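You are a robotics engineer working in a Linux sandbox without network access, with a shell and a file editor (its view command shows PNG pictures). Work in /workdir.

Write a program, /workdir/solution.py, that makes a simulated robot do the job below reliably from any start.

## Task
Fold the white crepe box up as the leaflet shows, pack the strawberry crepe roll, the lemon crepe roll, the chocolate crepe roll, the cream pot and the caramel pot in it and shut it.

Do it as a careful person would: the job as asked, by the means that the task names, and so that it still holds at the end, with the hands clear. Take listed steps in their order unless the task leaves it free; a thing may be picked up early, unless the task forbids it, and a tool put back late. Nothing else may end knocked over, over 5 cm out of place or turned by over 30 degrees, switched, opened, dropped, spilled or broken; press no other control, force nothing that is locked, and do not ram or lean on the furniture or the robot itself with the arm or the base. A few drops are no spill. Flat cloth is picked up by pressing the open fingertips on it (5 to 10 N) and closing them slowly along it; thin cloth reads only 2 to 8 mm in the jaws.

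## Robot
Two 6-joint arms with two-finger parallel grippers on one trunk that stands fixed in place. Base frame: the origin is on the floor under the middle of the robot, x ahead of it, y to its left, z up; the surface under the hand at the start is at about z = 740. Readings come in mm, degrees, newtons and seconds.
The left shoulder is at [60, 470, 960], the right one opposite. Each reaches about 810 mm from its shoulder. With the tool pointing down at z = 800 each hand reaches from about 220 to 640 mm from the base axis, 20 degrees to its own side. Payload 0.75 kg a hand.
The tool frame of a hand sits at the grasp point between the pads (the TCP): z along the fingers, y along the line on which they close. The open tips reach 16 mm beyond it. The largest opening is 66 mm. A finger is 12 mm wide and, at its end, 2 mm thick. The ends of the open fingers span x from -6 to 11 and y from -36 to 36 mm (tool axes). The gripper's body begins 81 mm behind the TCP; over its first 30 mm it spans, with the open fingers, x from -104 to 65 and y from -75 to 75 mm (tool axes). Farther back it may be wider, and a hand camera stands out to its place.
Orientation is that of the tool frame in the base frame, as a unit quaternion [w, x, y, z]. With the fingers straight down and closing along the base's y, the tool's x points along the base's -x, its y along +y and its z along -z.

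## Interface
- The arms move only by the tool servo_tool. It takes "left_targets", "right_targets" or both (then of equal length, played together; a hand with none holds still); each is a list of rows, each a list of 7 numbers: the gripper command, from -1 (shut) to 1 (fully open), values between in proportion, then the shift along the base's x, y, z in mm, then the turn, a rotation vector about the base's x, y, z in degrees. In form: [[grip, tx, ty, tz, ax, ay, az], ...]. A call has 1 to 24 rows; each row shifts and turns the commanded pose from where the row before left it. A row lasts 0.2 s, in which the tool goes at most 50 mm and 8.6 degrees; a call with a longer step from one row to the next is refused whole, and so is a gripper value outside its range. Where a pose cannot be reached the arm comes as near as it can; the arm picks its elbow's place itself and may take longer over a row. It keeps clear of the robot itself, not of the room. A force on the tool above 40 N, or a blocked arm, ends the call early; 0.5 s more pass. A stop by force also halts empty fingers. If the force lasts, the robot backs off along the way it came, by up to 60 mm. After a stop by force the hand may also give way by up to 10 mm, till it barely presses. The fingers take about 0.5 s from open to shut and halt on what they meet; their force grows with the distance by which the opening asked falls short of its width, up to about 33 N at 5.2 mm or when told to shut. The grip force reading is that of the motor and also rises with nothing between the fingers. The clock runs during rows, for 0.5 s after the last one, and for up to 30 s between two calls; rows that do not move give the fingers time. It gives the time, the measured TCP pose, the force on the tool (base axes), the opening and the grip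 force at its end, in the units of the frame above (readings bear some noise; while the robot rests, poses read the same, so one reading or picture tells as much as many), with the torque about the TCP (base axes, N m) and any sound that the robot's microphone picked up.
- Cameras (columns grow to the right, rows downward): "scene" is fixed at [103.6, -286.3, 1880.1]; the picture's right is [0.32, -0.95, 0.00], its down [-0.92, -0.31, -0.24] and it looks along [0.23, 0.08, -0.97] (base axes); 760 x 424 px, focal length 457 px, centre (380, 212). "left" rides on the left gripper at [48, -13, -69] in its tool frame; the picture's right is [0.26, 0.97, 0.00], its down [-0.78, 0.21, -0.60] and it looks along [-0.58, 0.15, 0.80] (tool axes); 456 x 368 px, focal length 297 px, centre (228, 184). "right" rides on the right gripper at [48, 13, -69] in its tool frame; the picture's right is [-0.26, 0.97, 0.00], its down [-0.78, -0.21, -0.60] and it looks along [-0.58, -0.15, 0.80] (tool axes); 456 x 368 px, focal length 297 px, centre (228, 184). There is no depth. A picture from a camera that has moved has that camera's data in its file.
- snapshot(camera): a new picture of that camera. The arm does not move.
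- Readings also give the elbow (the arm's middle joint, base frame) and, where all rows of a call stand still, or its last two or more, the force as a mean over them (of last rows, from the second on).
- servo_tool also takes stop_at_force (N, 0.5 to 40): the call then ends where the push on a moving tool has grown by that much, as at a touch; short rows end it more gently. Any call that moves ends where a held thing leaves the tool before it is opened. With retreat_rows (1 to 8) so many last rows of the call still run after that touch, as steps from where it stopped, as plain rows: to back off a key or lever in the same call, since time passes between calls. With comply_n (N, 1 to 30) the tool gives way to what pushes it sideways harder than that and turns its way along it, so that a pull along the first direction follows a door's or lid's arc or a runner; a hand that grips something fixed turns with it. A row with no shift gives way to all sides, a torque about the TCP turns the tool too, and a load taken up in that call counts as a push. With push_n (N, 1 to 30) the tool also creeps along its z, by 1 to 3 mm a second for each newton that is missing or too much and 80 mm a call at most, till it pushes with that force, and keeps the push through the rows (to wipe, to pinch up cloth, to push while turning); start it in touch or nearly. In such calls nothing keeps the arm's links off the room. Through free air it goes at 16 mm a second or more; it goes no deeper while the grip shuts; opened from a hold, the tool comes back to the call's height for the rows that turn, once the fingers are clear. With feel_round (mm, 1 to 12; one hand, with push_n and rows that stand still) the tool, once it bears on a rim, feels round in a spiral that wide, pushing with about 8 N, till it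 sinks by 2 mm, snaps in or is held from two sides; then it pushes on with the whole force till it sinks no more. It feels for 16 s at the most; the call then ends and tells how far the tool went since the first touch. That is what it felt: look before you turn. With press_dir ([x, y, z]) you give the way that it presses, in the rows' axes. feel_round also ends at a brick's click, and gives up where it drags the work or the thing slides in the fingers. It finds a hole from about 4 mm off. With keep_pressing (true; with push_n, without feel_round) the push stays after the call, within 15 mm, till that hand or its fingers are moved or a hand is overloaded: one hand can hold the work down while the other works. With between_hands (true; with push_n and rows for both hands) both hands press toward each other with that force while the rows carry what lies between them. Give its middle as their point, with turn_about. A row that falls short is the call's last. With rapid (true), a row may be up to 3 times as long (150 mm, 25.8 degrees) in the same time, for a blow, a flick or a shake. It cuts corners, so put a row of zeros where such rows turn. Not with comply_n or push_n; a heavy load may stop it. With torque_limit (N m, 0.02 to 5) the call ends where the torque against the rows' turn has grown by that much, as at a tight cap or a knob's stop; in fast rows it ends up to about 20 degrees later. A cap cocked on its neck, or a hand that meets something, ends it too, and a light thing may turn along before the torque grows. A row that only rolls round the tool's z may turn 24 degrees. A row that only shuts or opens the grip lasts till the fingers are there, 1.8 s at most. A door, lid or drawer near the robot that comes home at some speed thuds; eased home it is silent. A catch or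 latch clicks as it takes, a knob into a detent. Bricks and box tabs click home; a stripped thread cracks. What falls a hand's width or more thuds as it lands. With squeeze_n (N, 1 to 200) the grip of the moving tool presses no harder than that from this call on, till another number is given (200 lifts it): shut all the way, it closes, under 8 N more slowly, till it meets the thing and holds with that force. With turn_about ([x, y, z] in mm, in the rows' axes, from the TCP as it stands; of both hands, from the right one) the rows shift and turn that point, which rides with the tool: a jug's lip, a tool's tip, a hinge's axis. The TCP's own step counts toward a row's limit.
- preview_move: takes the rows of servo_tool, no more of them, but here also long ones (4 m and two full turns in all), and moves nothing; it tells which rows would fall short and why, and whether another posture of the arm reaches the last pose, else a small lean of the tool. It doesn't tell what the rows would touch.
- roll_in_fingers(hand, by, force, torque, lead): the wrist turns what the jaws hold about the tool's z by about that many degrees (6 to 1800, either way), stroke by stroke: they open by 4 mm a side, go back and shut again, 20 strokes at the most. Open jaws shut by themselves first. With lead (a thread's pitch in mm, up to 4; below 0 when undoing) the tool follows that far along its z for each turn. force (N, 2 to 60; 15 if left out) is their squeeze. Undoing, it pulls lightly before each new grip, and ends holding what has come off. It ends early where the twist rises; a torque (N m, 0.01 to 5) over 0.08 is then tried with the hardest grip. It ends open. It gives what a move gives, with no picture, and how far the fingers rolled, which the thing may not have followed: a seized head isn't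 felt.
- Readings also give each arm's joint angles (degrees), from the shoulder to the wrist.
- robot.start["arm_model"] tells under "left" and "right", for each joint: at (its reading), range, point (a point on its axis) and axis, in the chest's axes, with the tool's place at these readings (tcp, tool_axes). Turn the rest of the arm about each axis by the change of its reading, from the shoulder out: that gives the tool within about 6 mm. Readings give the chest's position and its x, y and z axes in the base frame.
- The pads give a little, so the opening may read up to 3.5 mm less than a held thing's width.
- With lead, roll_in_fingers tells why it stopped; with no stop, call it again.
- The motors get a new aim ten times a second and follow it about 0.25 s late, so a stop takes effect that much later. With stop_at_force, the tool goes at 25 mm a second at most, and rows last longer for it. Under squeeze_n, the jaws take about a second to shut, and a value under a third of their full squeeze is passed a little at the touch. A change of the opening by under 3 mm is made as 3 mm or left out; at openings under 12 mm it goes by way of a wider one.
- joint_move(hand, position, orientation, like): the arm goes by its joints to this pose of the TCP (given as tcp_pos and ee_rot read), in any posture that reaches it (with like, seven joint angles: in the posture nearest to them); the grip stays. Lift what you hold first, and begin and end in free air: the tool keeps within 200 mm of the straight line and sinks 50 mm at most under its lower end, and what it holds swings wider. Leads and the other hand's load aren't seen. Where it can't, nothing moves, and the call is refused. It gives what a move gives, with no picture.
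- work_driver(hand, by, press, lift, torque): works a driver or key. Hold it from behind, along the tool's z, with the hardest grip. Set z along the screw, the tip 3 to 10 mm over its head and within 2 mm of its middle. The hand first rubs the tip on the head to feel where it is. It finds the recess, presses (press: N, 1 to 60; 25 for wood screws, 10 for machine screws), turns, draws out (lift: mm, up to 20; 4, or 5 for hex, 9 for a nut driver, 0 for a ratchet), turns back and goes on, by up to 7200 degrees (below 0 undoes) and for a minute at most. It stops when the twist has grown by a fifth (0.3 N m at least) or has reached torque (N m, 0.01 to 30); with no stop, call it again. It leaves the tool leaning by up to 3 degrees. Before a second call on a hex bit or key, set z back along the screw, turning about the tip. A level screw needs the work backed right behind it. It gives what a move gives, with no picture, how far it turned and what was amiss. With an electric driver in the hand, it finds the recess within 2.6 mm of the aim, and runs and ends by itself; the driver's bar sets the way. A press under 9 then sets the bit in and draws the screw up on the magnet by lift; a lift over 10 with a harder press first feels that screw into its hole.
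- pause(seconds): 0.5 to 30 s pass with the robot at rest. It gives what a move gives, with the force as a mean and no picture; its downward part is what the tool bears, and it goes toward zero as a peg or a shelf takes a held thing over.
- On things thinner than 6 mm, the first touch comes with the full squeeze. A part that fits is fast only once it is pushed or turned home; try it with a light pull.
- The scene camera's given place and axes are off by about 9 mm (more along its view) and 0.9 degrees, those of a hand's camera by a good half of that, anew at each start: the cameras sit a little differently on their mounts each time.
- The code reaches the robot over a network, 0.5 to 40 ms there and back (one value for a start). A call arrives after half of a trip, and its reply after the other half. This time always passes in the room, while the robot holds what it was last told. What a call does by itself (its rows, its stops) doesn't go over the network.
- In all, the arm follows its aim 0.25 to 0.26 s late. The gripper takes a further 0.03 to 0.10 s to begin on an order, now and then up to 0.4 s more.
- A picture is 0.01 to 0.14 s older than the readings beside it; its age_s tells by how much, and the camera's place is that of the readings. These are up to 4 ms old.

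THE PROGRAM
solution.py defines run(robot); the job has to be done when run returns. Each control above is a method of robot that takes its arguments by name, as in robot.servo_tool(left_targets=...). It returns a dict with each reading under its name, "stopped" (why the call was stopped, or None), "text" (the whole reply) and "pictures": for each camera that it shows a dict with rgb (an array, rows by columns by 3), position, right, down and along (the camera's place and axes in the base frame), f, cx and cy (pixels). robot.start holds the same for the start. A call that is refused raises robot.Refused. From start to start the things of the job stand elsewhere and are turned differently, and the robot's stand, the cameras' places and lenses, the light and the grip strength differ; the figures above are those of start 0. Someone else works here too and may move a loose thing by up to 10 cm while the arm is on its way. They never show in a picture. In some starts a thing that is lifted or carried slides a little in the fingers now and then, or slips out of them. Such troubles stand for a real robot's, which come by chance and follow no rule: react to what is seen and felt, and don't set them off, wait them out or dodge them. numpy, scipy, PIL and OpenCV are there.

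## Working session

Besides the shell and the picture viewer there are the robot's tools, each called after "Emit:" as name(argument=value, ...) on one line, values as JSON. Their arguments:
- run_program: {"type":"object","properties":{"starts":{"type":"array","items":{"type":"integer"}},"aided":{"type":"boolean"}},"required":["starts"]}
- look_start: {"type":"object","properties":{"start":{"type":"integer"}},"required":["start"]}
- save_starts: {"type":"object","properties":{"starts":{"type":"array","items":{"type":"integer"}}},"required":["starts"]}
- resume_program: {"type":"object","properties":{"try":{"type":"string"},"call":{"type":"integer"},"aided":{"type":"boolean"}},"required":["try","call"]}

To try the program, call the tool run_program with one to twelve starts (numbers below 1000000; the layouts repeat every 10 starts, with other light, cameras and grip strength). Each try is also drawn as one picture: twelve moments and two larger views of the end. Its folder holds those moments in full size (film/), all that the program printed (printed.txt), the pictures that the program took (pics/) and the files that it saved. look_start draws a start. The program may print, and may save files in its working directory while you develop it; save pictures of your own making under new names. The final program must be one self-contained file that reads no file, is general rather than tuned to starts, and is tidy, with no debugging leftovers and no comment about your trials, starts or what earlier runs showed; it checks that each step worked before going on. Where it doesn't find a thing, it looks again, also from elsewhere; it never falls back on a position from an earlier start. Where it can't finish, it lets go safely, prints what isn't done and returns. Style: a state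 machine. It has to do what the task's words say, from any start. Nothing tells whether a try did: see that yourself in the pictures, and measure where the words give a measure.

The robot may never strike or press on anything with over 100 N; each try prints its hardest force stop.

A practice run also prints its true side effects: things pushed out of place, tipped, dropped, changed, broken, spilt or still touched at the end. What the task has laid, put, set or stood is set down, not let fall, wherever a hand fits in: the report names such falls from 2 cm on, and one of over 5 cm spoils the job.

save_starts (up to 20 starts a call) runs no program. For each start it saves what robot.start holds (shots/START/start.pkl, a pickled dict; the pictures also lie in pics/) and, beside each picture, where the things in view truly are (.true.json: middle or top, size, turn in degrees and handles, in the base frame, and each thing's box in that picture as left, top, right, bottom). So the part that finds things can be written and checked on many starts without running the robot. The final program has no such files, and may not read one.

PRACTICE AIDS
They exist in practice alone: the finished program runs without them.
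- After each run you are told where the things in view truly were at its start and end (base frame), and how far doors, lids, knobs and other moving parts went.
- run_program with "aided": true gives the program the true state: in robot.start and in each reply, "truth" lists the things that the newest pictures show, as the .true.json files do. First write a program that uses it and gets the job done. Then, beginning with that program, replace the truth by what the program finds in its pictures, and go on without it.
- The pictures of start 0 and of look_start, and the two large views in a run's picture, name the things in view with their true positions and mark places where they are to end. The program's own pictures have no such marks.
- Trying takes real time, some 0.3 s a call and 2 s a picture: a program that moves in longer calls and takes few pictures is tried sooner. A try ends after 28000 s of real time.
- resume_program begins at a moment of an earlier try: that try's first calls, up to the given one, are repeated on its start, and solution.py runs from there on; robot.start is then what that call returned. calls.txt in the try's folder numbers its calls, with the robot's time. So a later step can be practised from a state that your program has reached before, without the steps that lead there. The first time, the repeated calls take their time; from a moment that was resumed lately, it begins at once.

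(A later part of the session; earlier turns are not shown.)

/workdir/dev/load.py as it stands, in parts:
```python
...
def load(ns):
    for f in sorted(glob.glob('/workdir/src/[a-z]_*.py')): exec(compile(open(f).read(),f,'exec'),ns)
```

Emit:
run_program(starts=[3,16,19,27,0], aided=true)

```text
start 3: the program ran to its end; ended at 413 s after 325 calls; force stops 0; side effects: none; picture: runs/109_start3/film.png
truly, at the start (base frame, mm): white crepe box middle [446.0, 94.0, 741.0], turned -174.0 degrees; strawberry crepe roll middle [510.0, 460.0, 750.0], turned 2.0 degrees; white crepe box inside top [446.0, 93.0, 743.0], turned -174.0 degrees; lemon crepe roll middle [376.0, 347.0, 750.0], turned 18.0 degrees; chocolate crepe roll middle [641.0, -338.0, 750.0], turned 161.0 degrees; cream pot middle [482.0, -394.0, 750.0], turned 10.0 degrees; caramel pot middle [545.0, -498.0, 750.0], turned -169.0 degrees; white crepe box right side middle [319.0, 81.0, 741.0], turned to 0.0 degrees (shut 90.0, open 0.0); white crepe box right back ear middle [332.0, -51.0, 741.0], turned to 0.0 degrees (shut 90.0, open 0.0); white crepe box right lid wing middle [356.0, -181.0, 741.0], turned to 0.0 degrees (shut 90.0, open 0.0); white crepe box right front ear middle [305.0, 213.0, 741.0], turned to -0.0 degrees (shut 90.0, open 0.0); white crepe box back wall middle [460.0, -38.0, 741.0], turned to -0.0 degrees (shut 90.0, open 0.0); white crepe box front wall middle [433.0, 227.0, 741.0], turned to -0.0 degrees (shut 90.0, open 0.0); white crepe box lid middle [473.0, -166.0, 741.0], turned to 0.0 degrees (shut 90.0, open 0.0); white crepe box wall top middle [430.0, 257.0, 741.0], turned to -0.0 degrees (shut 90.0, open 0.0); white crepe box inner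 wall middle [427.0, 286.0, 741.0], turned to 0.0 degrees (shut 90.0, open 0.0)
truly, at the end (base frame, mm): white crepe box middle [391.0, -6.0, 741.0], turned 174.0 degrees; strawberry crepe roll middle [510.0, 460.0, 750.0], turned 2.0 degrees; white crepe box inside top [391.0, -8.0, 743.0], turned 174.0 degrees; lemon crepe roll middle [376.0, 347.0, 750.0], turned 18.0 degrees; chocolate crepe roll middle [373.0, -601.0, 750.0], turned -180.0 degrees; cream pot middle [391.0, -504.0, 750.0], turned 41.0 degrees; caramel pot middle [545.0, -498.0, 750.0], turned -169.0 degrees; white crepe box left lid wing middle [481.0, -282.0, 745.0], turned to 10.7 degrees (shut 90.0, open 0.0); white crepe box lid middle [364.0, -266.0, 741.0], turned to 0.0 degrees (shut 90.0, open 0.0); white crepe box lid flap middle [352.0, -389.0, 742.0], turned to 0.3 degrees (shut 90.0, open 0.0); white crepe box left back ear middle [505.0, -151.0, 742.0], turned to 0.2 degrees (shut 90.0, open 0.0); white crepe box back wall middle [377.0, -139.0, 741.0], turned to -0.0 degrees (shut 90.0, open 0.0); white crepe box right lid wing middle [247.0, -258.0, 742.0], turned to 0.2 degrees (shut 90.0, open 0.0); white crepe box left side middle [519.0, -19.0, 742.0], turned to 0.2 degrees (shut 90.0, open 0.0); white crepe box right back ear middle [250.0, -125.0, 742.0], turned to 0.1 degrees (shut 90.0, open 0.0); white crepe box right front ear middle [277.0, 139.0, 742.0], turned to 0.1 degrees (shut 90.0, open 0.0)
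truly, parts that move: white crepe box right side turns from 90 (shut) to 0 (open) degrees: 0 at the start, 0 to 0.2 on the way, 0.1 at the end; white crepe box right back ear turns from 90 (shut) to 0 (open) degrees: 0 at the start, 0 to 0.1 on the way, 0.1 at the end; white crepe box right lid wing turns from 90 (shut) to 0 (open) degrees: 0 at the start, 0 to 0.2 on the way, 0.2 at the end; white crepe box right front ear turns from 90 (shut) to 0 (open) degrees: -0 at the start, -0 to 0.1 on the way, 0.1 at the end; white crepe box back wall turns from 90 (shut) to 0 (open) degrees: -0 at the start, -0.1 to -0 on the way, -0 at the end; white crepe box front wall turns from 90 (shut) to 0 (open) degrees: -0 at the start, -0 to 0.1 on the way, 0 at the end; white crepe box lid turns from 90 (shut) to 0 (open) degrees: 0 at the start, 0 to 0.1 on the way, 0 at the end; white crepe box wall top turns from 90 (shut) to 0 (open) degrees: -0 at the start, -0 to -0 on the way, -0 at the end

start 16: the program ran to its end; ended at 250 s after 187 calls; force stops 1, the hardest at 40 N; side effects: takeaway is still touched; picture: runs/109_start16/film.png
truly, at the start (base frame, mm): white crepe box middle [437.0, 29.0, 741.0], turned 175.0 degrees; strawberry crepe roll middle [337.0, 269.0, 750.0], turned 62.0 degrees; white crepe box inside top [437.0, 28.0, 743.0], turned 175.0 degrees; lemon crepe roll middle [552.0, 361.0, 750.0], turned 165.0 degrees; chocolate crepe roll middle [591.0, -384.0, 750.0], turned -9.0 degrees; cream pot middle [582.0, -525.0, 750.0], turned -39.0 degrees; caramel pot middle [444.0, -480.0, 750.0], turned -56.0 degrees; white crepe box right side middle [310.0, 41.0, 741.0], turned to 0.0 degrees (shut 90.0, open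 0.0); white crepe box right front ear middle [322.0, 173.0, 741.0], turned to -0.0 degrees (shut 90.0, open 0.0); white crepe box front wall middle [449.0, 162.0, 741.0], turned to -0.0 degrees (shut 90.0, open 0.0); white crepe box wall top middle [452.0, 192.0, 741.0], turned to -0.0 degrees (shut 90.0, open 0.0); white crepe box right back ear middle [298.0, -91.0, 741.0], turned to 0.0 degrees (shut 90.0, open 0.0); white crepe box right lid wing middle [296.0, -224.0, 741.0], turned to 0.0 degrees (shut 90.0, open 0.0); white crepe box lid middle [414.0, -231.0, 741.0], turned to 0.0 degrees (shut 90.0, open 0.0); white crepe box inner wall middle [455.0, 221.0, 741.0], turned to 0.0 degrees (shut 90.0, open 0.0); white crepe box back wall middle [425.0, -103.0, 741.0], turned to -0.0 degrees (shut 90.0, open 0.0)
truly, at the end (base frame, mm): white crepe box middle [395.0, -9.0, 741.0], turned 175.0 degrees; white crepe box inside top [395.0, -11.0, 743.0], turned 175.0 degrees; lemon crepe roll middle [552.0, 361.0, 750.0], turned 165.0 degrees; chocolate crepe roll middle [662.0, -527.0, 750.0], turned 88.0 degrees; cream pot middle [582.0, -525.0, 750.0], turned -39.0 degrees; caramel pot middle [444.0, -480.0, 750.0], turned -56.0 degrees; white crepe box lid middle [373.0, -270.0, 741.0], turned to 0.0 degrees (shut 90.0, open 0.0); white crepe box front wall middle [407.0, 123.0, 742.0], turned to 0.0 degrees (shut 90.0, open 0.0); white crepe box left lid wing middle [490.0, -283.0, 743.0], turned to 2.8 degrees (shut 90.0, open 0.0); white crepe box lid flap middle [362.0, -393.0, 742.0], turned to 0.2 degrees (shut 90.0, open 0.0); white crepe box right lid wing middle [255.0, -263.0, 742.0], turned to 0.1 degrees (shut 90.0, open 0.0); white crepe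 box wall top middle [409.0, 153.0, 742.0], turned to -0.0 degrees (shut 90.0, open 0.0); white crepe box back wall middle [384.0, -142.0, 741.0], turned to -0.0 degrees (shut 90.0, open 0.0); white crepe box left side middle [523.0, -20.0, 742.0], turned to 0.1 degrees (shut 90.0, open 0.0); white crepe box right side middle [267.0, 2.0, 742.0], turned to 0.1 degrees (shut 90.0, open 0.0); white crepe box inner wall middle [412.0, 182.0, 742.0], turned to -0.0 degrees (shut 90.0, open 0.0)
truly, parts that move: white crepe box right side turns from 90 (shut) to 0 (open) degrees: 0 at the start, 0 to 0.1 on the way, 0.1 at the end; white crepe box right front ear turns from 90 (shut) to 0 (open) degrees: -0 at the start, -0 to -0 on the way, 0 at the end; white crepe box front wall turns from 90 (shut) to 0 (open) degrees: -0 at the start, -0 to -0 on the way, 0 at the end; white crepe box wall top turns from 90 (shut) to 0 (open) degrees: -0 at the start, -0 to -0 on the way, -0 at the end; white crepe box right back ear turns from 90 (shut) to 0 (open) degrees: 0 at the start, 0 to 0 on the way, 0 at the end; white crepe box right lid wing turns from 90 (shut) to 0 (open) degrees: 0 at the start, 0 to 0.1 on the way, 0.1 at the end; white crepe box lid turns from 90 (shut) to 0 (open) degrees: 0 at the start, -0.1 to 0.1 on the way, 0 at the end; white crepe box inner wall turns from 90 (shut) to 0 (open) degrees: 0 at the start, 0 to 0 on the way, -0 at the end
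ABORTED

start 19: the program ran to its end; ended at 394 s after 319 calls; force stops 0; side effects: none; picture: runs/109_start19/film.png
truly, at the start (base frame, mm): white crepe box middle [373.0, 83.0, 741.0], turned 152.0 degrees; strawberry crepe roll middle [439.0, 422.0, 750.0], turned -106.0 degrees; white crepe box inside top [372.0, 81.0, 743.0], turned 152.0 degrees; lemon crepe roll middle [619.0, 268.0, 750.0], turned 172.0 degrees; chocolate crepe roll middle [421.0, -328.0, 750.0], turned -69.0 degrees; cream pot middle [417.0, -511.0, 750.0], turned 27.0 degrees; white crepe box left lid wing middle [355.0, -207.0, 741.0], turned to 0.0 degrees (shut 90.0, open 0.0); white crepe box left back ear middle [425.0, -94.0, 741.0], turned to 0.0 degrees (shut 90.0, open 0.0); white crepe box lid middle [252.0, -149.0, 741.0], turned to 0.0 degrees (shut 90.0, open 0.0); white crepe box back wall middle [311.0, -35.0, 741.0], turned to -0.0 degrees (shut 90.0, open 0.0); white crepe box lid flap middle [194.0, -258.0, 741.0], turned to 0.0 degrees (shut 90.0, open 0.0); white crepe box right side middle [259.0, 142.0, 741.0], turned to 0.0 degrees (shut 90.0, open 0.0); white crepe box left side middle [486.0, 24.0, 741.0], turned to 0.0 degrees (shut 90.0, open 0.0); white crepe box right front ear middle [320.0, 260.0, 741.0], turned to -0.0 degrees (shut 90.0, open 0.0); white crepe box front wall middle [434.0, 201.0, 741.0], turned to -0.0 degrees (shut 90.0, open 0.0); white crepe box wall top middle [448.0, 228.0, 741.0], turned to -0.0 degrees (shut 90.0, open 0.0)
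truly, at the end (base frame, mm): white crepe box middle [387.0, 1.0, 741.0], turned 175.0 degrees; strawberry crepe roll middle [439.0, 422.0, 750.0], turned -106.0 degrees; white crepe box inside top [387.0, -1.0, 743.0], turned 175.0 degrees; lemon crepe roll middle [619.0, 268.0, 750.0], turned 172.0 degrees; chocolate crepe roll middle [291.0, -499.0, 750.0], turned 0.0 degrees; cream pot middle [417.0, -511.0, 750.0], turned 27.0 degrees; white crepe box left lid wing middle [481.0, -274.0, 744.0], turned to 6.0 degrees (shut 90.0, open 0.0); white crepe box lid middle [363.0, -260.0, 741.0], turned to -0.0 degrees (shut 90.0, open 0.0); white crepe box lid flap middle [352.0, -383.0, 742.0], turned to 0.4 degrees (shut 90.0, open 0.0); white crepe box left back ear middle [502.0, -143.0, 742.0], turned to 0.2 degrees (shut 90.0, open 0.0); white crepe box back wall middle [375.0, -132.0, 741.0], turned to -0.0 degrees (shut 90.0, open 0.0); white crepe box right lid wing middle [245.0, -253.0, 742.0], turned to 0.3 degrees (shut 90.0, open 0.0); white crepe box left side middle [515.0, -11.0, 742.0], turned to 0.2 degrees (shut 90.0, open 0.0); white crepe box right back ear middle [248.0, -120.0, 742.0], turned to 0.2 degrees (shut 90.0, open 0.0); leaflet middle [718.0, -22.0, 873.0], turned -89.0 degrees; white crepe box right front ear middle [271.0, 144.0, 742.0], turned to 0.0 degrees (shut 90.0, open 0.0)
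truly, parts that move: white crepe box left lid wing turns from 90 (shut) to 0 (open) degrees: 0 at the start, -0.2 to 19.6 on the way, 6 at the end; white crepe box left back ear turns from 90 (shut) to 0 (open) degrees: 0 at the start, 0 to 0.2 on the way, 0.2 at the end; white crepe box lid turns from 90 (shut) to 0 (open) degrees: 0 at the start, 0 to 0.1 on the way, -0 at the end; white crepe box back wall turns from 90 (shut) to 0 (open) degrees: -0 at the start, -0.2 to -0 on the way, -0 at the end; white crepe box lid flap turns from 90 (shut) to 0 (open) degrees: 0 at the start, 0 to 0.4 on the way, 0.4 at the end; white crepe box right side turns from 90 (shut) to 0 (open) degrees: 0 at the start, 0 to 0.2 on the way, 0.1 at the end; white crepe box left side turns from 90 (shut) to 0 (open) degrees: 0 at the start, 0 to 0.2 on the way, 0.2 at the end; white crepe box right front ear turns from 90 (shut) to 0 (open) degrees: -0 at the start, -0 to 0.1 on the way, 0 at the end

start 27: the program ran to its end; ended at 435 s after 359 calls; force stops 0; side effects: none; picture: runs/109_start27/film.png
truly, at the start (base frame, mm): white crepe box middle [382.0, 119.0, 741.0], turned -178.0 degrees; strawberry crepe roll middle [368.0, 434.0, 750.0], turned 124.0 degrees; white crepe box inside top [382.0, 118.0, 743.0], turned -178.0 degrees; lemon crepe roll middle [658.0, 469.0, 750.0], turned 116.0 degrees; chocolate crepe roll middle [541.0, -427.0, 750.0], turned -160.0 degrees; cream pot middle [376.0, -387.0, 750.0], turned -77.0 degrees; caramel pot middle [307.0, -403.0, 750.0], turned -171.0 degrees; white crepe box front wall middle [377.0, 253.0, 741.0], turned to -0.0 degrees (shut 90.0, open 0.0); white crepe box wall top middle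 [376.0, 282.0, 741.0], turned to -0.0 degrees (shut 90.0, open 0.0); white crepe box left side middle [510.0, 124.0, 741.0], turned to 0.0 degrees (shut 90.0, open 0.0); white crepe box right side middle [254.0, 114.0, 741.0], turned to 0.0 degrees (shut 90.0, open 0.0); white crepe box inner wall middle [375.0, 312.0, 741.0], turned to 0.0 degrees (shut 90.0, open 0.0); white crepe box left front ear middle [505.0, 257.0, 741.0], turned to -0.0 degrees (shut 90.0, open 0.0); white crepe box right front ear middle [249.0, 247.0, 741.0], turned to -0.0 degrees (shut 90.0, open 0.0); white crepe box back wall middle [387.0, -14.0, 741.0], turned to -0.0 degrees (shut 90.0, open 0.0); white crepe box left back ear middle [515.0, -8.0, 741.0], turned to 0.0 degrees (shut 90.0, open 0.0)
truly, at the end (base frame, mm): white crepe box middle [390.0, -5.0, 741.0], turned 175.0 degrees; strawberry crepe roll middle [368.0, 434.0, 750.0], turned 124.0 degrees; white crepe box inside top [390.0, -6.0, 743.0], turned 175.0 degrees; lemon crepe roll middle [658.0, 469.0, 750.0], turned 116.0 degrees; chocolate crepe roll middle [476.0, -541.0, 750.0], turned -149.0 degrees; cream pot middle [372.0, -501.0, 750.0], turned -77.0 degrees; caramel pot middle [319.0, -580.0, 750.0], turned -170.0 degrees; white crepe box left lid wing middle [486.0, -278.0, 745.0], turned to 9.4 degrees (shut 90.0, open 0.0); white crepe box lid middle [369.0, -265.0, 741.0], turned to -0.0 degrees (shut 90.0, open 0.0); white crepe box lid flap middle [359.0, -388.0, 742.0], turned to 0.3 degrees (shut 90.0, open 0.0); white crepe box left back ear middle [507.0, -147.0, 742.0], turned to 0.1 degrees (shut 90.0, open 0.0); white crepe box back wall middle [379.0, -137.0, 741.0], turned to 0.0 degrees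 (shut 90.0, open 0.0); white crepe box right lid wing middle [251.0, -259.0, 742.0], turned to 0.3 degrees (shut 90.0, open 0.0); white crepe box left side middle [518.0, -15.0, 742.0], turned to 0.1 degrees (shut 90.0, open 0.0); white crepe box right back ear middle [252.0, -126.0, 742.0], turned to 0.2 degrees (shut 90.0, open 0.0); white crepe box right front ear middle [273.0, 138.0, 742.0], turned to 0.1 degrees (shut 90.0, open 0.0)
truly, parts that move: white crepe box front wall turns from 90 (shut) to 0 (open) degrees: -0 at the start, -0 to 0.1 on the way, 0.1 at the end; white crepe box wall top turns from 90 (shut) to 0 (open) degrees: -0 at the start, -0 to -0 on the way, -0 at the end; white crepe box left side turns from 90 (shut) to 0 (open) degrees: 0 at the start, 0 to 0.1 on the way, 0.1 at the end; white crepe box right side turns from 90 (shut) to 0 (open) degrees: 0 at the start, 0 to 0.2 on the way, 0.2 at the end; white crepe box inner wall turns from 90 (shut) to 0 (open) degrees: 0 at the start, 0 to 0 on the way, -0 at the end; white crepe box left front ear turns from 90 (shut) to 0 (open) degrees: -0 at the start, -0 to -0 on the way, -0 at the end; white crepe box right front ear turns from 90 (shut) to 0 (open) degrees: -0 at the start, -0 to 0.1 on the way, 0.1 at the end; white crepe box back wall turns from 90 (shut) to 0 (open) degrees: -0 at the start, -0.3 to -0 on the way, 0 at the end

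start 0: the program ran to its end; ended at 400 s after 317 calls; force stops 1, the hardest at 40 N; side effects: none; picture: runs/109_start0/film.png
truly, at the start (base frame, mm): white crepe box middle [397.0, 154.0, 741.0], turned 178.0 degrees; strawberry crepe roll middle [451.0, 466.0, 750.0], turned -32.0 degrees; white crepe box inside top [397.0, 152.0, 743.0], turned 178.0 degrees; lemon crepe roll middle [654.0, 356.0, 750.0], turned -144.0 degrees; chocolate crepe roll middle [624.0, -430.0, 750.0], turned -144.0 degrees; cream pot middle [348.0, -395.0, 750.0], turned -99.0 degrees; caramel pot middle [328.0, -513.0, 750.0], turned -80.0 degrees; white crepe box right lid wing middle [271.0, -107.0, 741.0], turned to 0.0 degrees (shut 90.0, open 0.0); white crepe box lid middle [389.0, -107.0, 741.0], turned to 0.0 degrees (shut 90.0, open 0.0); white crepe box lid flap middle [385.0, -231.0, 741.0], turned to 0.0 degrees (shut 90.0, open 0.0); white crepe box right side middle [269.0, 158.0, 741.0], turned to 0.0 degrees (shut 90.0, open 0.0); white crepe box right front ear middle [273.0, 290.0, 741.0], turned to -0.0 degrees (shut 90.0, open 0.0); white crepe box front wall middle [401.0, 287.0, 741.0], turned to -0.0 degrees (shut 90.0, open 0.0); white crepe box right back ear middle [265.0, 25.0, 741.0], turned to 0.0 degrees (shut 90.0, open 0.0); white crepe box back wall middle [393.0, 21.0, 741.0], turned to -0.0 degrees (shut 90.0, open 0.0); white crepe box left lid wing middle [507.0, -115.0, 741.0], turned to 0.0 degrees (shut 90.0, open 0.0)
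truly, at the end (base frame, mm): white crepe box middle [387.0, -11.0, 742.0], turned 173.0 degrees; strawberry crepe roll middle [451.0, 466.0, 750.0], turned -32.0 degrees; white crepe box inside top [386.0, -13.0, 743.0], turned 173.0 degrees; lemon crepe roll middle [654.0, 356.0, 750.0], turned -144.0 degrees; chocolate crepe roll middle [537.0, -529.0, 750.0], turned 177.0 degrees; cream pot middle [420.0, -506.0, 750.0], turned -119.0 degrees; white crepe box left lid wing middle [471.0, -289.0, 745.0], turned to 10.7 degrees (shut 90.0, open 0.0); white crepe box lid middle [355.0, -271.0, 741.0], turned to 0.0 degrees (shut 90.0, open 0.0); white crepe box lid flap middle [340.0, -393.0, 742.0], turned to 0.3 degrees (shut 90.0, open 0.0); white crepe box left back ear middle [498.0, -158.0, 742.0], turned to 0.1 degrees (shut 90.0, open 0.0); white crepe box back wall middle [370.0, -144.0, 742.0], turned to -0.0 degrees (shut 90.0, open 0.0); white crepe box right lid wing middle [237.0, -260.0, 742.0], turned to 0.2 degrees (shut 90.0, open 0.0); white crepe box left side middle [514.0, -27.0, 742.0], turned to 0.2 degrees (shut 90.0, open 0.0); white crepe box right back ear middle [244.0, -128.0, 742.0], turned to 0.1 degrees (shut 90.0, open 0.0); leaflet middle [730.0, -65.0, 873.0], turned -88.0 degrees; white crepe box right front ear middle [276.0, 136.0, 742.0], turned to 0.1 degrees (shut 90.0, open 0.0)
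truly, parts that move: white crepe box right lid wing turns from 90 (shut) to 0 (open) degrees: 0 at the start, 0 to 0.2 on the way, 0.2 at the end; white crepe box lid turns from 90 (shut) to 0 (open) degrees: 0 at the start, 0 to 0.1 on the way, 0 at the end; white crepe box lid flap turns from 90 (shut) to 0 (open) degrees: 0 at the start, 0 to 0.3 on the way, 0.3 at the end; white crepe box right side turns from 90 (shut) to 0 (open) degrees: 0 at the start, 0 to 0.1 on the way, 0.1 at the end; white crepe box right front ear turns from 90 (shut) to 0 (open) degrees: -0 at the start, -0 to 0.1 on the way, 0.1 at the end; white crepe box front wall turns from 90 (shut) to 0 (open) degrees: -0 at the start, -0 to 0.1 on the way, 0 at the end; white crepe box right back ear turns from 90 (shut) to 0 (open) degrees: 0 at the start, 0 to 0.1 on the way, 0.1 at the end; white crepe box back wall turns from 90 (shut) to 0 (open) degrees: -0 at the start, -0.1 to -0 on the way, -0 at the end
```

```bash
cd /workdir; for s in 3 16 19 27 0; do echo "$s: $(grep ^RES runs/109_start$s/log.txt | sed -E 's/.*\} (\S+) .*/\1/' | tr '\n' ' ')"; done; for s in 3 27; do grep ^RES runs/109_start$s/log.txt | head -8| cut -c5-190; done; tail -8 runs/109_start16/log.txt | cut -c1-200
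```

```text
3: 15.4 15.4 16.2 15.3 19.9 21.3 22.9 22.8 21.3 22.5 25.0 25.5 
16: 14.7 15.6 15.1 15.0 
19: 14.2 0.2 13.6 0.1 16.4 17.0 18.4 18.0 17.4 19.1 19.6 19.4 
27: 14.3 14.9 15.4 0.1 17.4 18.0 19.3 19.9 20.5 20.6 23.0 23.9 
0: 15.4 16.2 -1.0 14.8 19.1 19.9 21.4 23.4 22.3 23.8 24.9 25.9 
0 {} 15.4 op59.8 a0.2 ex2,-23 | op56.3 a1.1 ex-6,-18 | op55.4 a0.1 ex0,-21 | op51.2 a1.2 ex-8,-17 | op50.6 a15.4 ex-4,-19
1 {'inw': 7} 15.4 op59.8 a0.9 ex-0,-25 | op55.4 a1.4 ex-5,-23 | op54.7 a0.0 ex4,-25 | op50.6 a0.7 ex-6,-20 | op49.9 a15.4 ex3,-30
2 {'sq': 17} 16.2 op60.8 a1.3 ex1,-20 | op56.3 a2.2 ex-4,-20 | op55.0 a0.3 ex-3,-16 | op50.6 a1.7 ex-7,-17 | op49.9 a16.2 ex6,-30
3 {'rock': -4, 'after': -3, 'lift': 1.8} 15.3 op59.8 a2.0 ex-6,-15 | op55.7 a2.5 ex-9,-13 | op55.0 a0.7 ex-3,-17 | op43.8 a1.1 ex-11,-13 | op43.5 a15.3 ex1,-25
4 {'loose': 3.5} 19.9 op60.2 a3.4 ex1,-23 | op54.1 a3.9 ex-2,-25 | op57.0 a3.9 ex7,-29 | op50.6 a4.7 ex-2,-23 | op50.2 a19.9 ex6,-34
5 {'inw': -3} 21.3 op60.8 a5.7 ex2,-18 | op56.0 a6.7 ex-3,-15 | op53.1 a4.8 ex-4,-15 | op50.9 a6.2 ex-3,-16 | op50.2 a21.3 ex2,-22
6 {'slow': 1.5} 22.9 op60.2 a7.1 ex-2,-13 | op55.7 a7.7 ex-7,-16 | op55.7 a5.3 ex-9,-9 | op55.0 a6.9 ex-13,-8 | op54.1 a22.9 ex-3,-20
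7 {'down': 14} 22.8 op60.5 a7.5 ex-0,-21 | op56.3 a8.2 ex-4,-12 | op53.8 a6.3 ex-5,-15 | op52.2 a7.3 ex-5,-12 | op51.5 a22.8 ex4,-19
0 {} 14.3 op60.5 a0.2 ex2,-23 | op57.6 a0.4 ex5,-28 | op55.0 a0.0 ex2,-22 | op50.2 a0.4 ex-2,-19 | op49.6 a14.3 ex9,-31
1 {'inw': 7} 14.9 op60.2 a0.5 ex4,-26 | op55.0 a1.2 ex-5,-22 | op52.2 a0.4 ex-4,-15 | op48.6 a0.6 ex-7,-21 | op48.0 a14.9 ex2,-31
2 {'sq': 17} 15.4 op60.5 a1.1 ex-1,-16 | op56.3 a1.6 ex-1,-23 | op54.7 a0.6 ex-2,-17 | op48.0 a1.3 ex-9,-14 | op47.4 a15.4 ex-2,-21
3 {'rock': -4, 'after': -3, 'lift': 1.8} 0.1 op60.5 a0.3 ex3,-25 | op57.0 a1.0 ex-0,-23 | op56.0 a0.0 ex3,-23 | op40.3 a0.4 ex-8,-15 | op36.2 a0.1 ex11,-35
4 {'loose': 3.5} 17.4 op60.2 a0.3 ex-1,-18 | op54.1 a1.1 ex-2,-23 | op57.6 a1.1 ex-2,-18 | op50.9 a2.0 ex-8,-17 | op50.2 a17.4 ex-4,-24
5 {'inw': -3} 18.0 op60.8 a2.8 ex1,-20 | op55.0 a3.2 ex5,-25 | op54.1 a1.9 ex1,-22 | op50.2 a2.8 ex2,-24 | op49.6 a18.0 ex5,-27
6 {'slow': 1.5} 19.3 op60.5 a3.9 ex-1,-13 | op54.7 a4.5 ex-3,-20 | op52.5 a2.6 ex-6,-13 | op51.8 a3.7 ex-7,-18 | op50.9 a19.3 ex-3,-23
7 {'down': 14} 19.9 op60.2 a5.1 ex5,-29 | op53.4 a5.9 ex2,-19 | op52.2 a4.8 ex6,-29 | op47.7 a5.2 ex4,-24 | op47.0 a19.9 ex4,-20
    ~~~~~~~~~~^^^^^^^^^^^^^^^^
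  File "/workdir/src/b_arm.py", line 244, in move
    self.play({arm: path + path[-1:] * hold for arm, path in steps.items()}, **options)
    ~~~~~~~~~^^^^^^^^^^^^^^^^^^^^^^^^^^^^^^^^^^^^^^^^^^^^^^^^^^^^^^^^^^^^^^^^^^^^^^^^^^
  File "/workdir/src/b_arm.py", line 218, in play
    raise Trouble(f'the move was stopped: {why}')
core.Trouble: the move was stopped: stopped in row 5 (right hand): the force on the tool passed its limit at 40 N (the readings are from after the stop); the commanded pose is now the measured one
```

```bash
cd /workdir; ls tmp/*.png | head -30; ls *.md notes* 2>/dev/null; python3 - <<'E'
import cv2,glob,json,numpy as np
# find the hand picture that looks most toward the leaflet
best=[]
for f in glob.glob('/workdir/runs/00*/pics/*_left.json')+glob.glob('/workdir/runs/00*/pics/*_right.json'):
    d=json.load(open(f)); 
    if 'along' in d: best.append((d['along'][0],f))
print(sorted(best)[-4:])
E
```

```text
tmp/m1.png
tmp/m2.png
[(0.7936, '/workdir/runs/005_start22/pics/041_right.json'), (0.8511, '/workdir/runs/003_start7/pics/009_left.json'), (0.8569, '/workdir/runs/003_start7/pics/004_left.json'), (0.8646, '/workdir/runs/003_start7/pics/006_left.json')]
```

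```bash
cd /workdir; ls; wc -l src/*; cat src/a_base.py src/b_arm.py
```

```text
dev
old
pics
runs
shots
solution.py
src
start0
tmp
   101 src/a_base.py
   288 src/b_arm.py
   176 src/c_box.py
   257 src/d_sight.py
    99 src/e_goods.py
   256 src/f_cell.py
   285 src/f_pack.py
   317 src/g_fold.py
   130 src/h_lid.py
   144 src/j_job.py
  2053 total
"""Fold a roll-end box up from its flat blank, pack it and shut it, with two arms.

Lengths are in mm, angles in degrees and forces in N.  The program works in a frame in which the
blank's lid lies to the robot's right; if it lies to the left, readings and orders are mirrored.
"""
import re
from collections import Counter, namedtuple
from contextlib import suppress
from copy import copy
from functools import partial
from itertools import product

import cv2
import numpy as np
from scipy import ndimage
from scipy.spatial import ConvexHull
from scipy.spatial.transform import Rotation

TABLE = 740.0
EX, EY, EZ = np.eye(3)
ZERO = np.zeros(3)


class Trouble(Exception):
    """A step did not go as planned."""


class Slipped(Trouble):
    """What the fingers held has left them."""


# ---------------------------------------------------------------------------------- geometry

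def vec(*values):
    return np.array(values, float)


def norm(v):
    return float(np.linalg.norm(v))


def unit(v):
    return np.asarray(v, float) / norm(v)


def sin(angle):
    return np.sin(np.radians(angle))


def cos(angle):
    return np.cos(np.radians(angle))


def atan2(y, x):
    return np.degrees(np.arctan2(y, x))


def wrap(angle):
    return (angle + 180) % 360 - 180


def turn(rotation_vector):
    return cv2.Rodrigues(np.radians(np.asarray(rotation_vector, float)))[0]


def turn_vector(matrix):
    return Rotation.from_matrix(matrix).as_rotvec(degrees=True)


def tool_axes(along, closing):
    """The tool's orientation with its fingers along one direction and closing along another."""
    z = unit(along)
    y = unit(closing - z * (z @ closing))
    return np.column_stack([np.cross(y, z), y, z])


class Solid:
    """A convex body, given by its corners."""

    def __init__(self, corners):
        self.corners = np.array(corners, float)
        planes = np.unique(ConvexHull(self.corners).equations.round(5), axis=0)
        self.normals, self.offsets = planes[:, :3], planes[:, 3]

    @classmethod
    def block(cls, xs, ys, zs):
        return cls([(x, y, z) for x in xs for y in ys for z in zs])

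    def distance(self, points):
        """How far each point lies outside (less than the true distance near corners)."""
        return (points @ self.normals.T + self.offsets).max(-1)

    def hides(self, eye, points, margin=0.0):
        """Whether the body lies between the eye and each point."""
        start = self.normals @ eye + self.offsets - margin
        rate = (points - eye) @ self.normals.T
        with np.errstate(divide='ignore', invalid='ignore'):
            at = -start / rate
        enter = np.where(rate < 0, at, 0).max(1)
        leave = np.where(rate >= 0, at, 1).min(1)
        return np.maximum(enter, 0) < np.minimum(leave, 1)
# -------------------------------------------------------------------------------------- arms

OPEN = 66.0
TIP = vec(2.5, 0, 16)                       # the middle of the shut fingertips, in tool axes
DOWN = np.diag([-1.0, 1.0, -1.0])
MOST = 35.0                                 # the largest force reading that is planned for
JOINT_LOW = vec(-175, -102, 4, -172, 12, -172)
JOINT_HIGH = vec(175, 68, 176, 172, 124, 172)
PLAY = vec(.15, .68, .42, .2, .22, .2)      # how far friction keeps each joint behind its aim
SAG = vec(0, .16, .17, 1.0, .1, .3)         # how far each joint gives to gravity, per N m
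GIVE = vec(.8, .21, .21, .8, .35, 2.0)      # how far it gives to a load on the tool, per N m

BODY = [Solid.block((-24, 24), (-75, 75), (-125, -81)),
        Solid.block((38, 68), (-35, 35), (-95, -58)),
        Solid.block((-104, -24), (-45, 45), (-145, -92)),
        Solid.block((-35, 35), (-35, 35), (-200, -125))]
FINGER = Solid([(TIP[0] + x * half, y, z) for x in (-1, 1)
                for z, half, thick in ((16, 6, 2), (-39, 23, 20), (-62, 30, 20), (-81, 30, 20))
                for y in (0, thick)])
LINK = Solid.block((-32, 32), (-32, 32), (-30, 335))
STAND = [(solid, ZERO, np.eye(3)) for solid in [Solid.block((-280, 178), (-600, 600), (790, 830))] + [
    Solid([(60 + radius * cos(angle), y + radius * sin(angle), z) for angle in range(0, 360, 60)
           for radius, z in ((85, 830), (55, 990))]) for y in (470, -470)]]

Way = namedtuple('Way', 'p R grip push', defaults=(None, None))
Way.__doc__ = """A pose of the TCP, with the opening and the force to exert there."""


def way(place, axes, point=TIP, grip=None, push=None):
    """The Way that puts a point of the tool at a place."""
    return Way(place - axes @ point, axes, grip, push)


def finger_tip(side, opening=OPEN):
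    """The inner edge of the tip of the finger on the tool's +y or -y side."""
    return TIP + vec(0, side * opening / 2, 0)


class Arm:
    """One arm: its kinematics, its errors and what it was last told."""

    def __init__(self, name):
        self.name = name
        self.side = 1 if name == 'left' else -1
        self.shoulder = vec(60, 470 * self.side, 960)
        self.offset = np.zeros(6)       # true less read joint angles
        self.mount = np.zeros(6)        # shift and turn of the camera on its mount
        self.sense = np.zeros(6)        # which way each joint last moved
        self.read = self.aim = self.order = self.rest = None
        self.force = ZERO
        self.opening = self.grip = OPEN
        self.push = ZERO

    def chain(self, q):
        """The TCP's place and axes, and a point on and the direction of each joint's axis."""
        roll = -self.side * EZ
        links = ((ZERO, roll), (ZERO, EY), (vec(59.5, 0, 300), EY),
                 (300 * EZ, roll), (ZERO, EY), (ZERO, roll))
        p, R, points, axes = self.shoulder, np.eye(3), [], []
        for (shift, axis), angle in zip(links, q):
            p = p + R @ shift
            points.append(p)
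            axes.append(R @ axis)
            R = R @ turn(axis * angle)
        return p + 199.8 * R[:, 2], R, np.array(points), np.array(axes)

    def joints(self, p, R):
        """The joint angles for a pose of the TCP, or None if it is too far away."""
        wrist = p - 199.8 * R[:, 2] - self.shoulder
        upper, skew = np.hypot(59.5, 300), atan2(59.5, 300)
        c = (wrist @ wrist - upper ** 2 - 300 ** 2) / (600 * upper)
        if abs(c) > 1:
            return None
        bend = np.degrees(np.arccos(c))
        waist = atan2(wrist[1], wrist[0])
        lift = atan2(norm(wrist[:2]), wrist[2]) - atan2(300 * sin(bend), upper + 300 * c) - skew
        M = (turn(waist * EZ) @ turn((lift + bend + skew) * EY)).T @ R
        s = -self.side
        return vec(s * waist, lift, bend + skew, s * atan2(M[1, 2], M[0, 2]),
                   atan2(norm(M[:2, 2]), M[2, 2]), s * atan2(M[2, 1], -M[2, 0]))

    def reach(self, target):
        """The joint angles for a Way, or None if the arm can't take it with room to spare."""
        q = self.joints(target.p, target.R)
        if q is None or q[2] < 28 or np.any(q < JOINT_LOW) or np.any(q > JOINT_HIGH):
            return None
        return q

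    def follows(self, path):
        """Whether the arm can pass through these Ways without its wrist swinging round between them."""
        joints = [self.reach(target) for target in path]
        return all(q is not None for q in joints) and np.abs(np.diff(joints, axis=0)).max() < 70

    def pose(self):
        """Where the TCP truly is."""
        return Way(*self.chain(self.read + self.offset)[:2])

    def aimed(self):
        """Where the TCP is meant to be."""
        return Way(*self.chain(self.aim)[:2])

    def place(self, point=TIP):
        p, R = self.pose()[:2]
        return p + R @ point

    def lag(self, q, push):
        """How far the joints stay behind their orders at these angles."""
        p, R, points, axes = self.chain(q)
        elbow, wrist = points[2], points[3]
        moment = GIVE * np.sum(np.cross(axes, p - points) * push, 1) / 1000
        for last, mass, middle in ((2, .8, (self.shoulder + elbow) / 2), (3, .7, (elbow + wrist) / 2),
                                   (6, .8, wrist + R @ vec(-10, 0, 100))):
            moment[:last] += (SAG * np.cross(axes, middle - points)[:, 2])[:last] * mass * 9.81e-3
        return moment + PLAY * self.sense

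    def bearable(self, q, push):
        """As much of a push as keeps the force reading, with the joints' friction in it, off its limit."""
        p, _, points, axes = self.chain(q)
        levers = np.hstack([np.cross(axes, p - points) / 1000, axes])
        friction = np.linalg.solve(levers, PLAY * self.sense / GIVE)[:3]
        return next((push * share for share in np.arange(1, .3, -.03) if norm(push * share + friction) < MOST), push * .3)

    def row(self, q, grip, push):
        """The servo row that brings the joints to these true angles."""
        self.sense = np.clip(self.sense + (q - self.aim) / .08, -1, 1)
        self.aim, self.grip, self.push = q, grip, push
        p, R = self.chain(q - self.offset + self.lag(q, self.bearable(q, push)))[:2]
        (p0, R0), self.order = self.order, (p, R)
        return [np.clip(2 * grip / OPEN - 1, -1, 1), *(p - p0), *turn_vector(R @ R0.T)]

    def learn(self):
        """Work out, from where the arm has come to rest in free air, what the robot takes its order to be."""
        error = self.aim - self.read - self.offset
        stuck = np.abs(self.sense) < .9
        share = stuck * (np.clip(self.sense + error / PLAY, -1, 1) - self.sense) * PLAY
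        self.order = self.chain(self.aim - self.offset + self.lag(self.aim, ZERO) - error + share)[:2]
        return error

    def solids(self, q=None, opening=None):
        """The arm's bodies, each as (solid, origin, axes)."""
        p, R, points, _ = self.chain(self.read + self.offset if q is None else q)
        half = (self.opening if opening is None else opening) / 2
        parts = [(body, p, R) for body in BODY]
        parts += [(FINGER, p + R[:, 1] * s * half, R * vec(1, s, 1)) for s in (1, -1)]
        for a, b in ((points[0], points[2]), (points[2], points[3])):
            parts.append((LINK, a, tool_axes(b - a, np.cross(b - a, EZ) + 1e-6 * EY)))
        return parts


class Robot:
    """The two arms, moved in true coordinates, and the cameras."""

    def __init__(self, link):
        self.link = link
        self.mirrored = False
        self.left, self.right = self.arms = Arm('left'), Arm('right')
        self.clicks = 0
        self.take(link.start)
        for arm in self.arms:
            self.restart(arm)
            arm.order = (arm.order[0] + vec(1, 0, 8), DOWN)

    def outer(self, name):
        """What the robot calls this hand or camera."""
        return {'left': 'right', 'right': 'left'}.get(name, name) if self.mirrored else name

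    def flip(self):
        return vec(1, -1 if self.mirrored else 1, 1)

    def mirror(self):
        """Swap left and right in all that follows."""
        self.mirrored = not self.mirrored
        self.left, self.right = self.arms = self.right, self.left
        m = vec(1, -1, 1)
        for arm, name in zip(self.arms, ('left', 'right')):
            arm.name, arm.side, arm.shoulder = name, -arm.side, arm.shoulder * m
            arm.order = (arm.order[0] * m, arm.order[1] * np.outer(m, m))

    def take(self, reply):
        m = self.flip()
        for arm in self.arms:
            name = self.outer(arm.name)
            w, x, y, z = reply[name + '_ee_rot']
            R = Rotation.from_quat([x, y, z, w]).as_matrix() * np.outer(m, m)
            q = arm.joints(np.array(reply[name + '_tcp_pos']) * m, R)
            arm.read = np.delete(reply[name + '_joint angles'], 2) if q is None else q
            arm.opening = reply[name + '_opening']
            arm.force = np.array(reply[name + '_force']) * m
        self.time = reply['t']
        self.clicks += sum(line.count('click') for line in reply['text'].splitlines() if line.startswith('heard'))

    @staticmethod
    def restart(arm):
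        """After a stop the orders go on from where the arm stands."""
        arm.aim, arm.order, arm.push = arm.read + arm.offset, arm.chain(arm.read)[:2], ZERO

    def play(self, steps, holding=False, **options):
        """Send each arm through its list of (joint angles, opening, push)."""
        m = self.flip()
        signs = np.r_[1, m, m * m[1]]
        table, owners = [], []
        for i in range(max(map(len, steps.values()))):
            rows = np.array([signs * arm.row(*path[min(i, len(path) - 1)]) for arm, path in steps.items()])
            parts = int(max(max(norm(row[1:4]) / 49, norm(row[4:]) / 8.5) for row in rows)) + 1
            rows[:, 1:] /= parts
            table, owners = table + [rows] * parts, owners + [i] * parts
        for first in range(0, len(table), 24):
            chunk = np.array(table[first:first + 24])
            rows = {self.outer(arm.name) + '_targets': chunk[:, i].tolist() for i, arm in enumerate(steps)}
            reply = self.link.servo_tool(**rows, **options)
            self.take(reply)
            why = reply['stopped'] or ('out of reach' if any('reach' in key for key in reply) else '')
            if not why:
                continue
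            for arm in steps:
                self.restart(arm)
            if 'left the tool' not in why:
                raise Trouble(f'the move was stopped: {why}')
            if holding:
                raise Slipped('what the fingers held has left them')
            row = re.search(r'row (\d+)', why)
            done = owners[first + min(int(row[1]) if row else 24, len(chunk)) - 1]
            return self.play({arm: path[min(done, len(path) - 1):] for arm, path in steps.items()}, **options)

    def move(self, paths, speed=26.0, spin=5.5, hold=0, **options):
        """Move the arms in straight lines through their Ways, which they pass together."""
        paths = {arm: [path] if isinstance(path, Way) else path for arm, path in paths.items()}
        now = {arm: arm.aimed()._replace(grip=arm.grip, push=arm.push) for arm in paths}
        steps = {arm: [] for arm in paths}
        for i in range(max(map(len, paths.values()))):
            legs, count = {}, 1
            for arm, path in paths.items():
                a, b = now[arm], path[min(i, len(path) - 1)]
                b = Way(b.p, b.R, a.grip if b.grip is None else b.grip, ZERO if b.push is None else b.push)
                swing = turn_vector(b.R @ a.R.T)
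                count = max(count, int(np.ceil(max(norm(b.p - a.p) / speed + norm(b.push - a.push) / 12, norm(swing) / spin) - 1e-3)))
                legs[arm], now[arm] = (a, b, swing), b
            for arm, (a, b, swing) in legs.items():
                for t in np.arange(1, count + 1) / count:
                    q = arm.reach(Way(a.p + (b.p - a.p) * t, turn(swing * t) @ a.R))
                    if q is None:
                        raise Trouble(f'the {self.outer(arm.name)} arm does not reach {b.p.round()}')
                    steps[arm].append((q, a.grip + (b.grip - a.grip) * t, a.push + (b.push - a.push) * t))
        self.play({arm: path + path[-1:] * hold for arm, path in steps.items()}, **options)

    def swing(self, targets):
        """Move the arms through free air, each joint evenly."""
        steps = {}
        for arm, target in targets.items():
            end = arm.reach(target)
            if end is None:
                raise Trouble(f'the {self.outer(arm.name)} arm does not reach {target.p.round()}')
            probe = [arm.chain(q) for q in np.linspace(arm.aim, end, 11)]
            pace = max(max(norm(a[0] - b[0]) / 34, norm(turn_vector(a[1] @ b[1].T)) / 6.8)
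                       for a, b in zip(probe, probe[1:]))
            grip = arm.grip if target.grip is None else target.grip
            steps[arm] = [(q, grip, ZERO) for q in np.linspace(arm.aim, end, int(10 * pace) + 2)[1:]]
        self.play(steps)
        for arm in steps:
            arm.learn()

    def settle(self, *arms, within=0.7):
        """Correct what the arms, in free air, still are off their aims."""
        for _ in range(2):
            off = [arm for arm in arms if norm(arm.pose().p - arm.aimed().p) > within]
            if not off:
                break
            for arm in off:
                error = arm.learn()
                arm.sense = np.where(np.abs(error) > .04, np.sign(error), arm.sense)
            self.play({arm: [(arm.aim, arm.grip, ZERO)] for arm in off})

    def set_grip(self, arm, opening, rows=3, **options):
        self.play({arm: [(arm.aim, opening, arm.push)] * rows}, **options)

    def wait(self, seconds):
        self.take(self.link.pause(seconds=seconds))

    def picture(self, camera):
        """A new picture, as (pixels, focal length, centre, camera place, camera axes)."""
        name = self.outer(camera)
        shot = self.link.snapshot(camera=name)['pictures'][name]
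        m = self.flip()
        rgb, centre = np.asarray(shot['rgb']), vec(shot['cx'], shot['cy'])
        axes = np.column_stack([shot['right'], shot['down'], shot['along']]) * m[:, None]
        if self.mirrored:
            rgb, centre[0], axes[:, 0] = rgb[:, ::-1].copy(), rgb.shape[1] - centre[0], -axes[:, 0]
        return rgb, shot['f'], centre - .5, np.array(shot['position']) * m, axes
```

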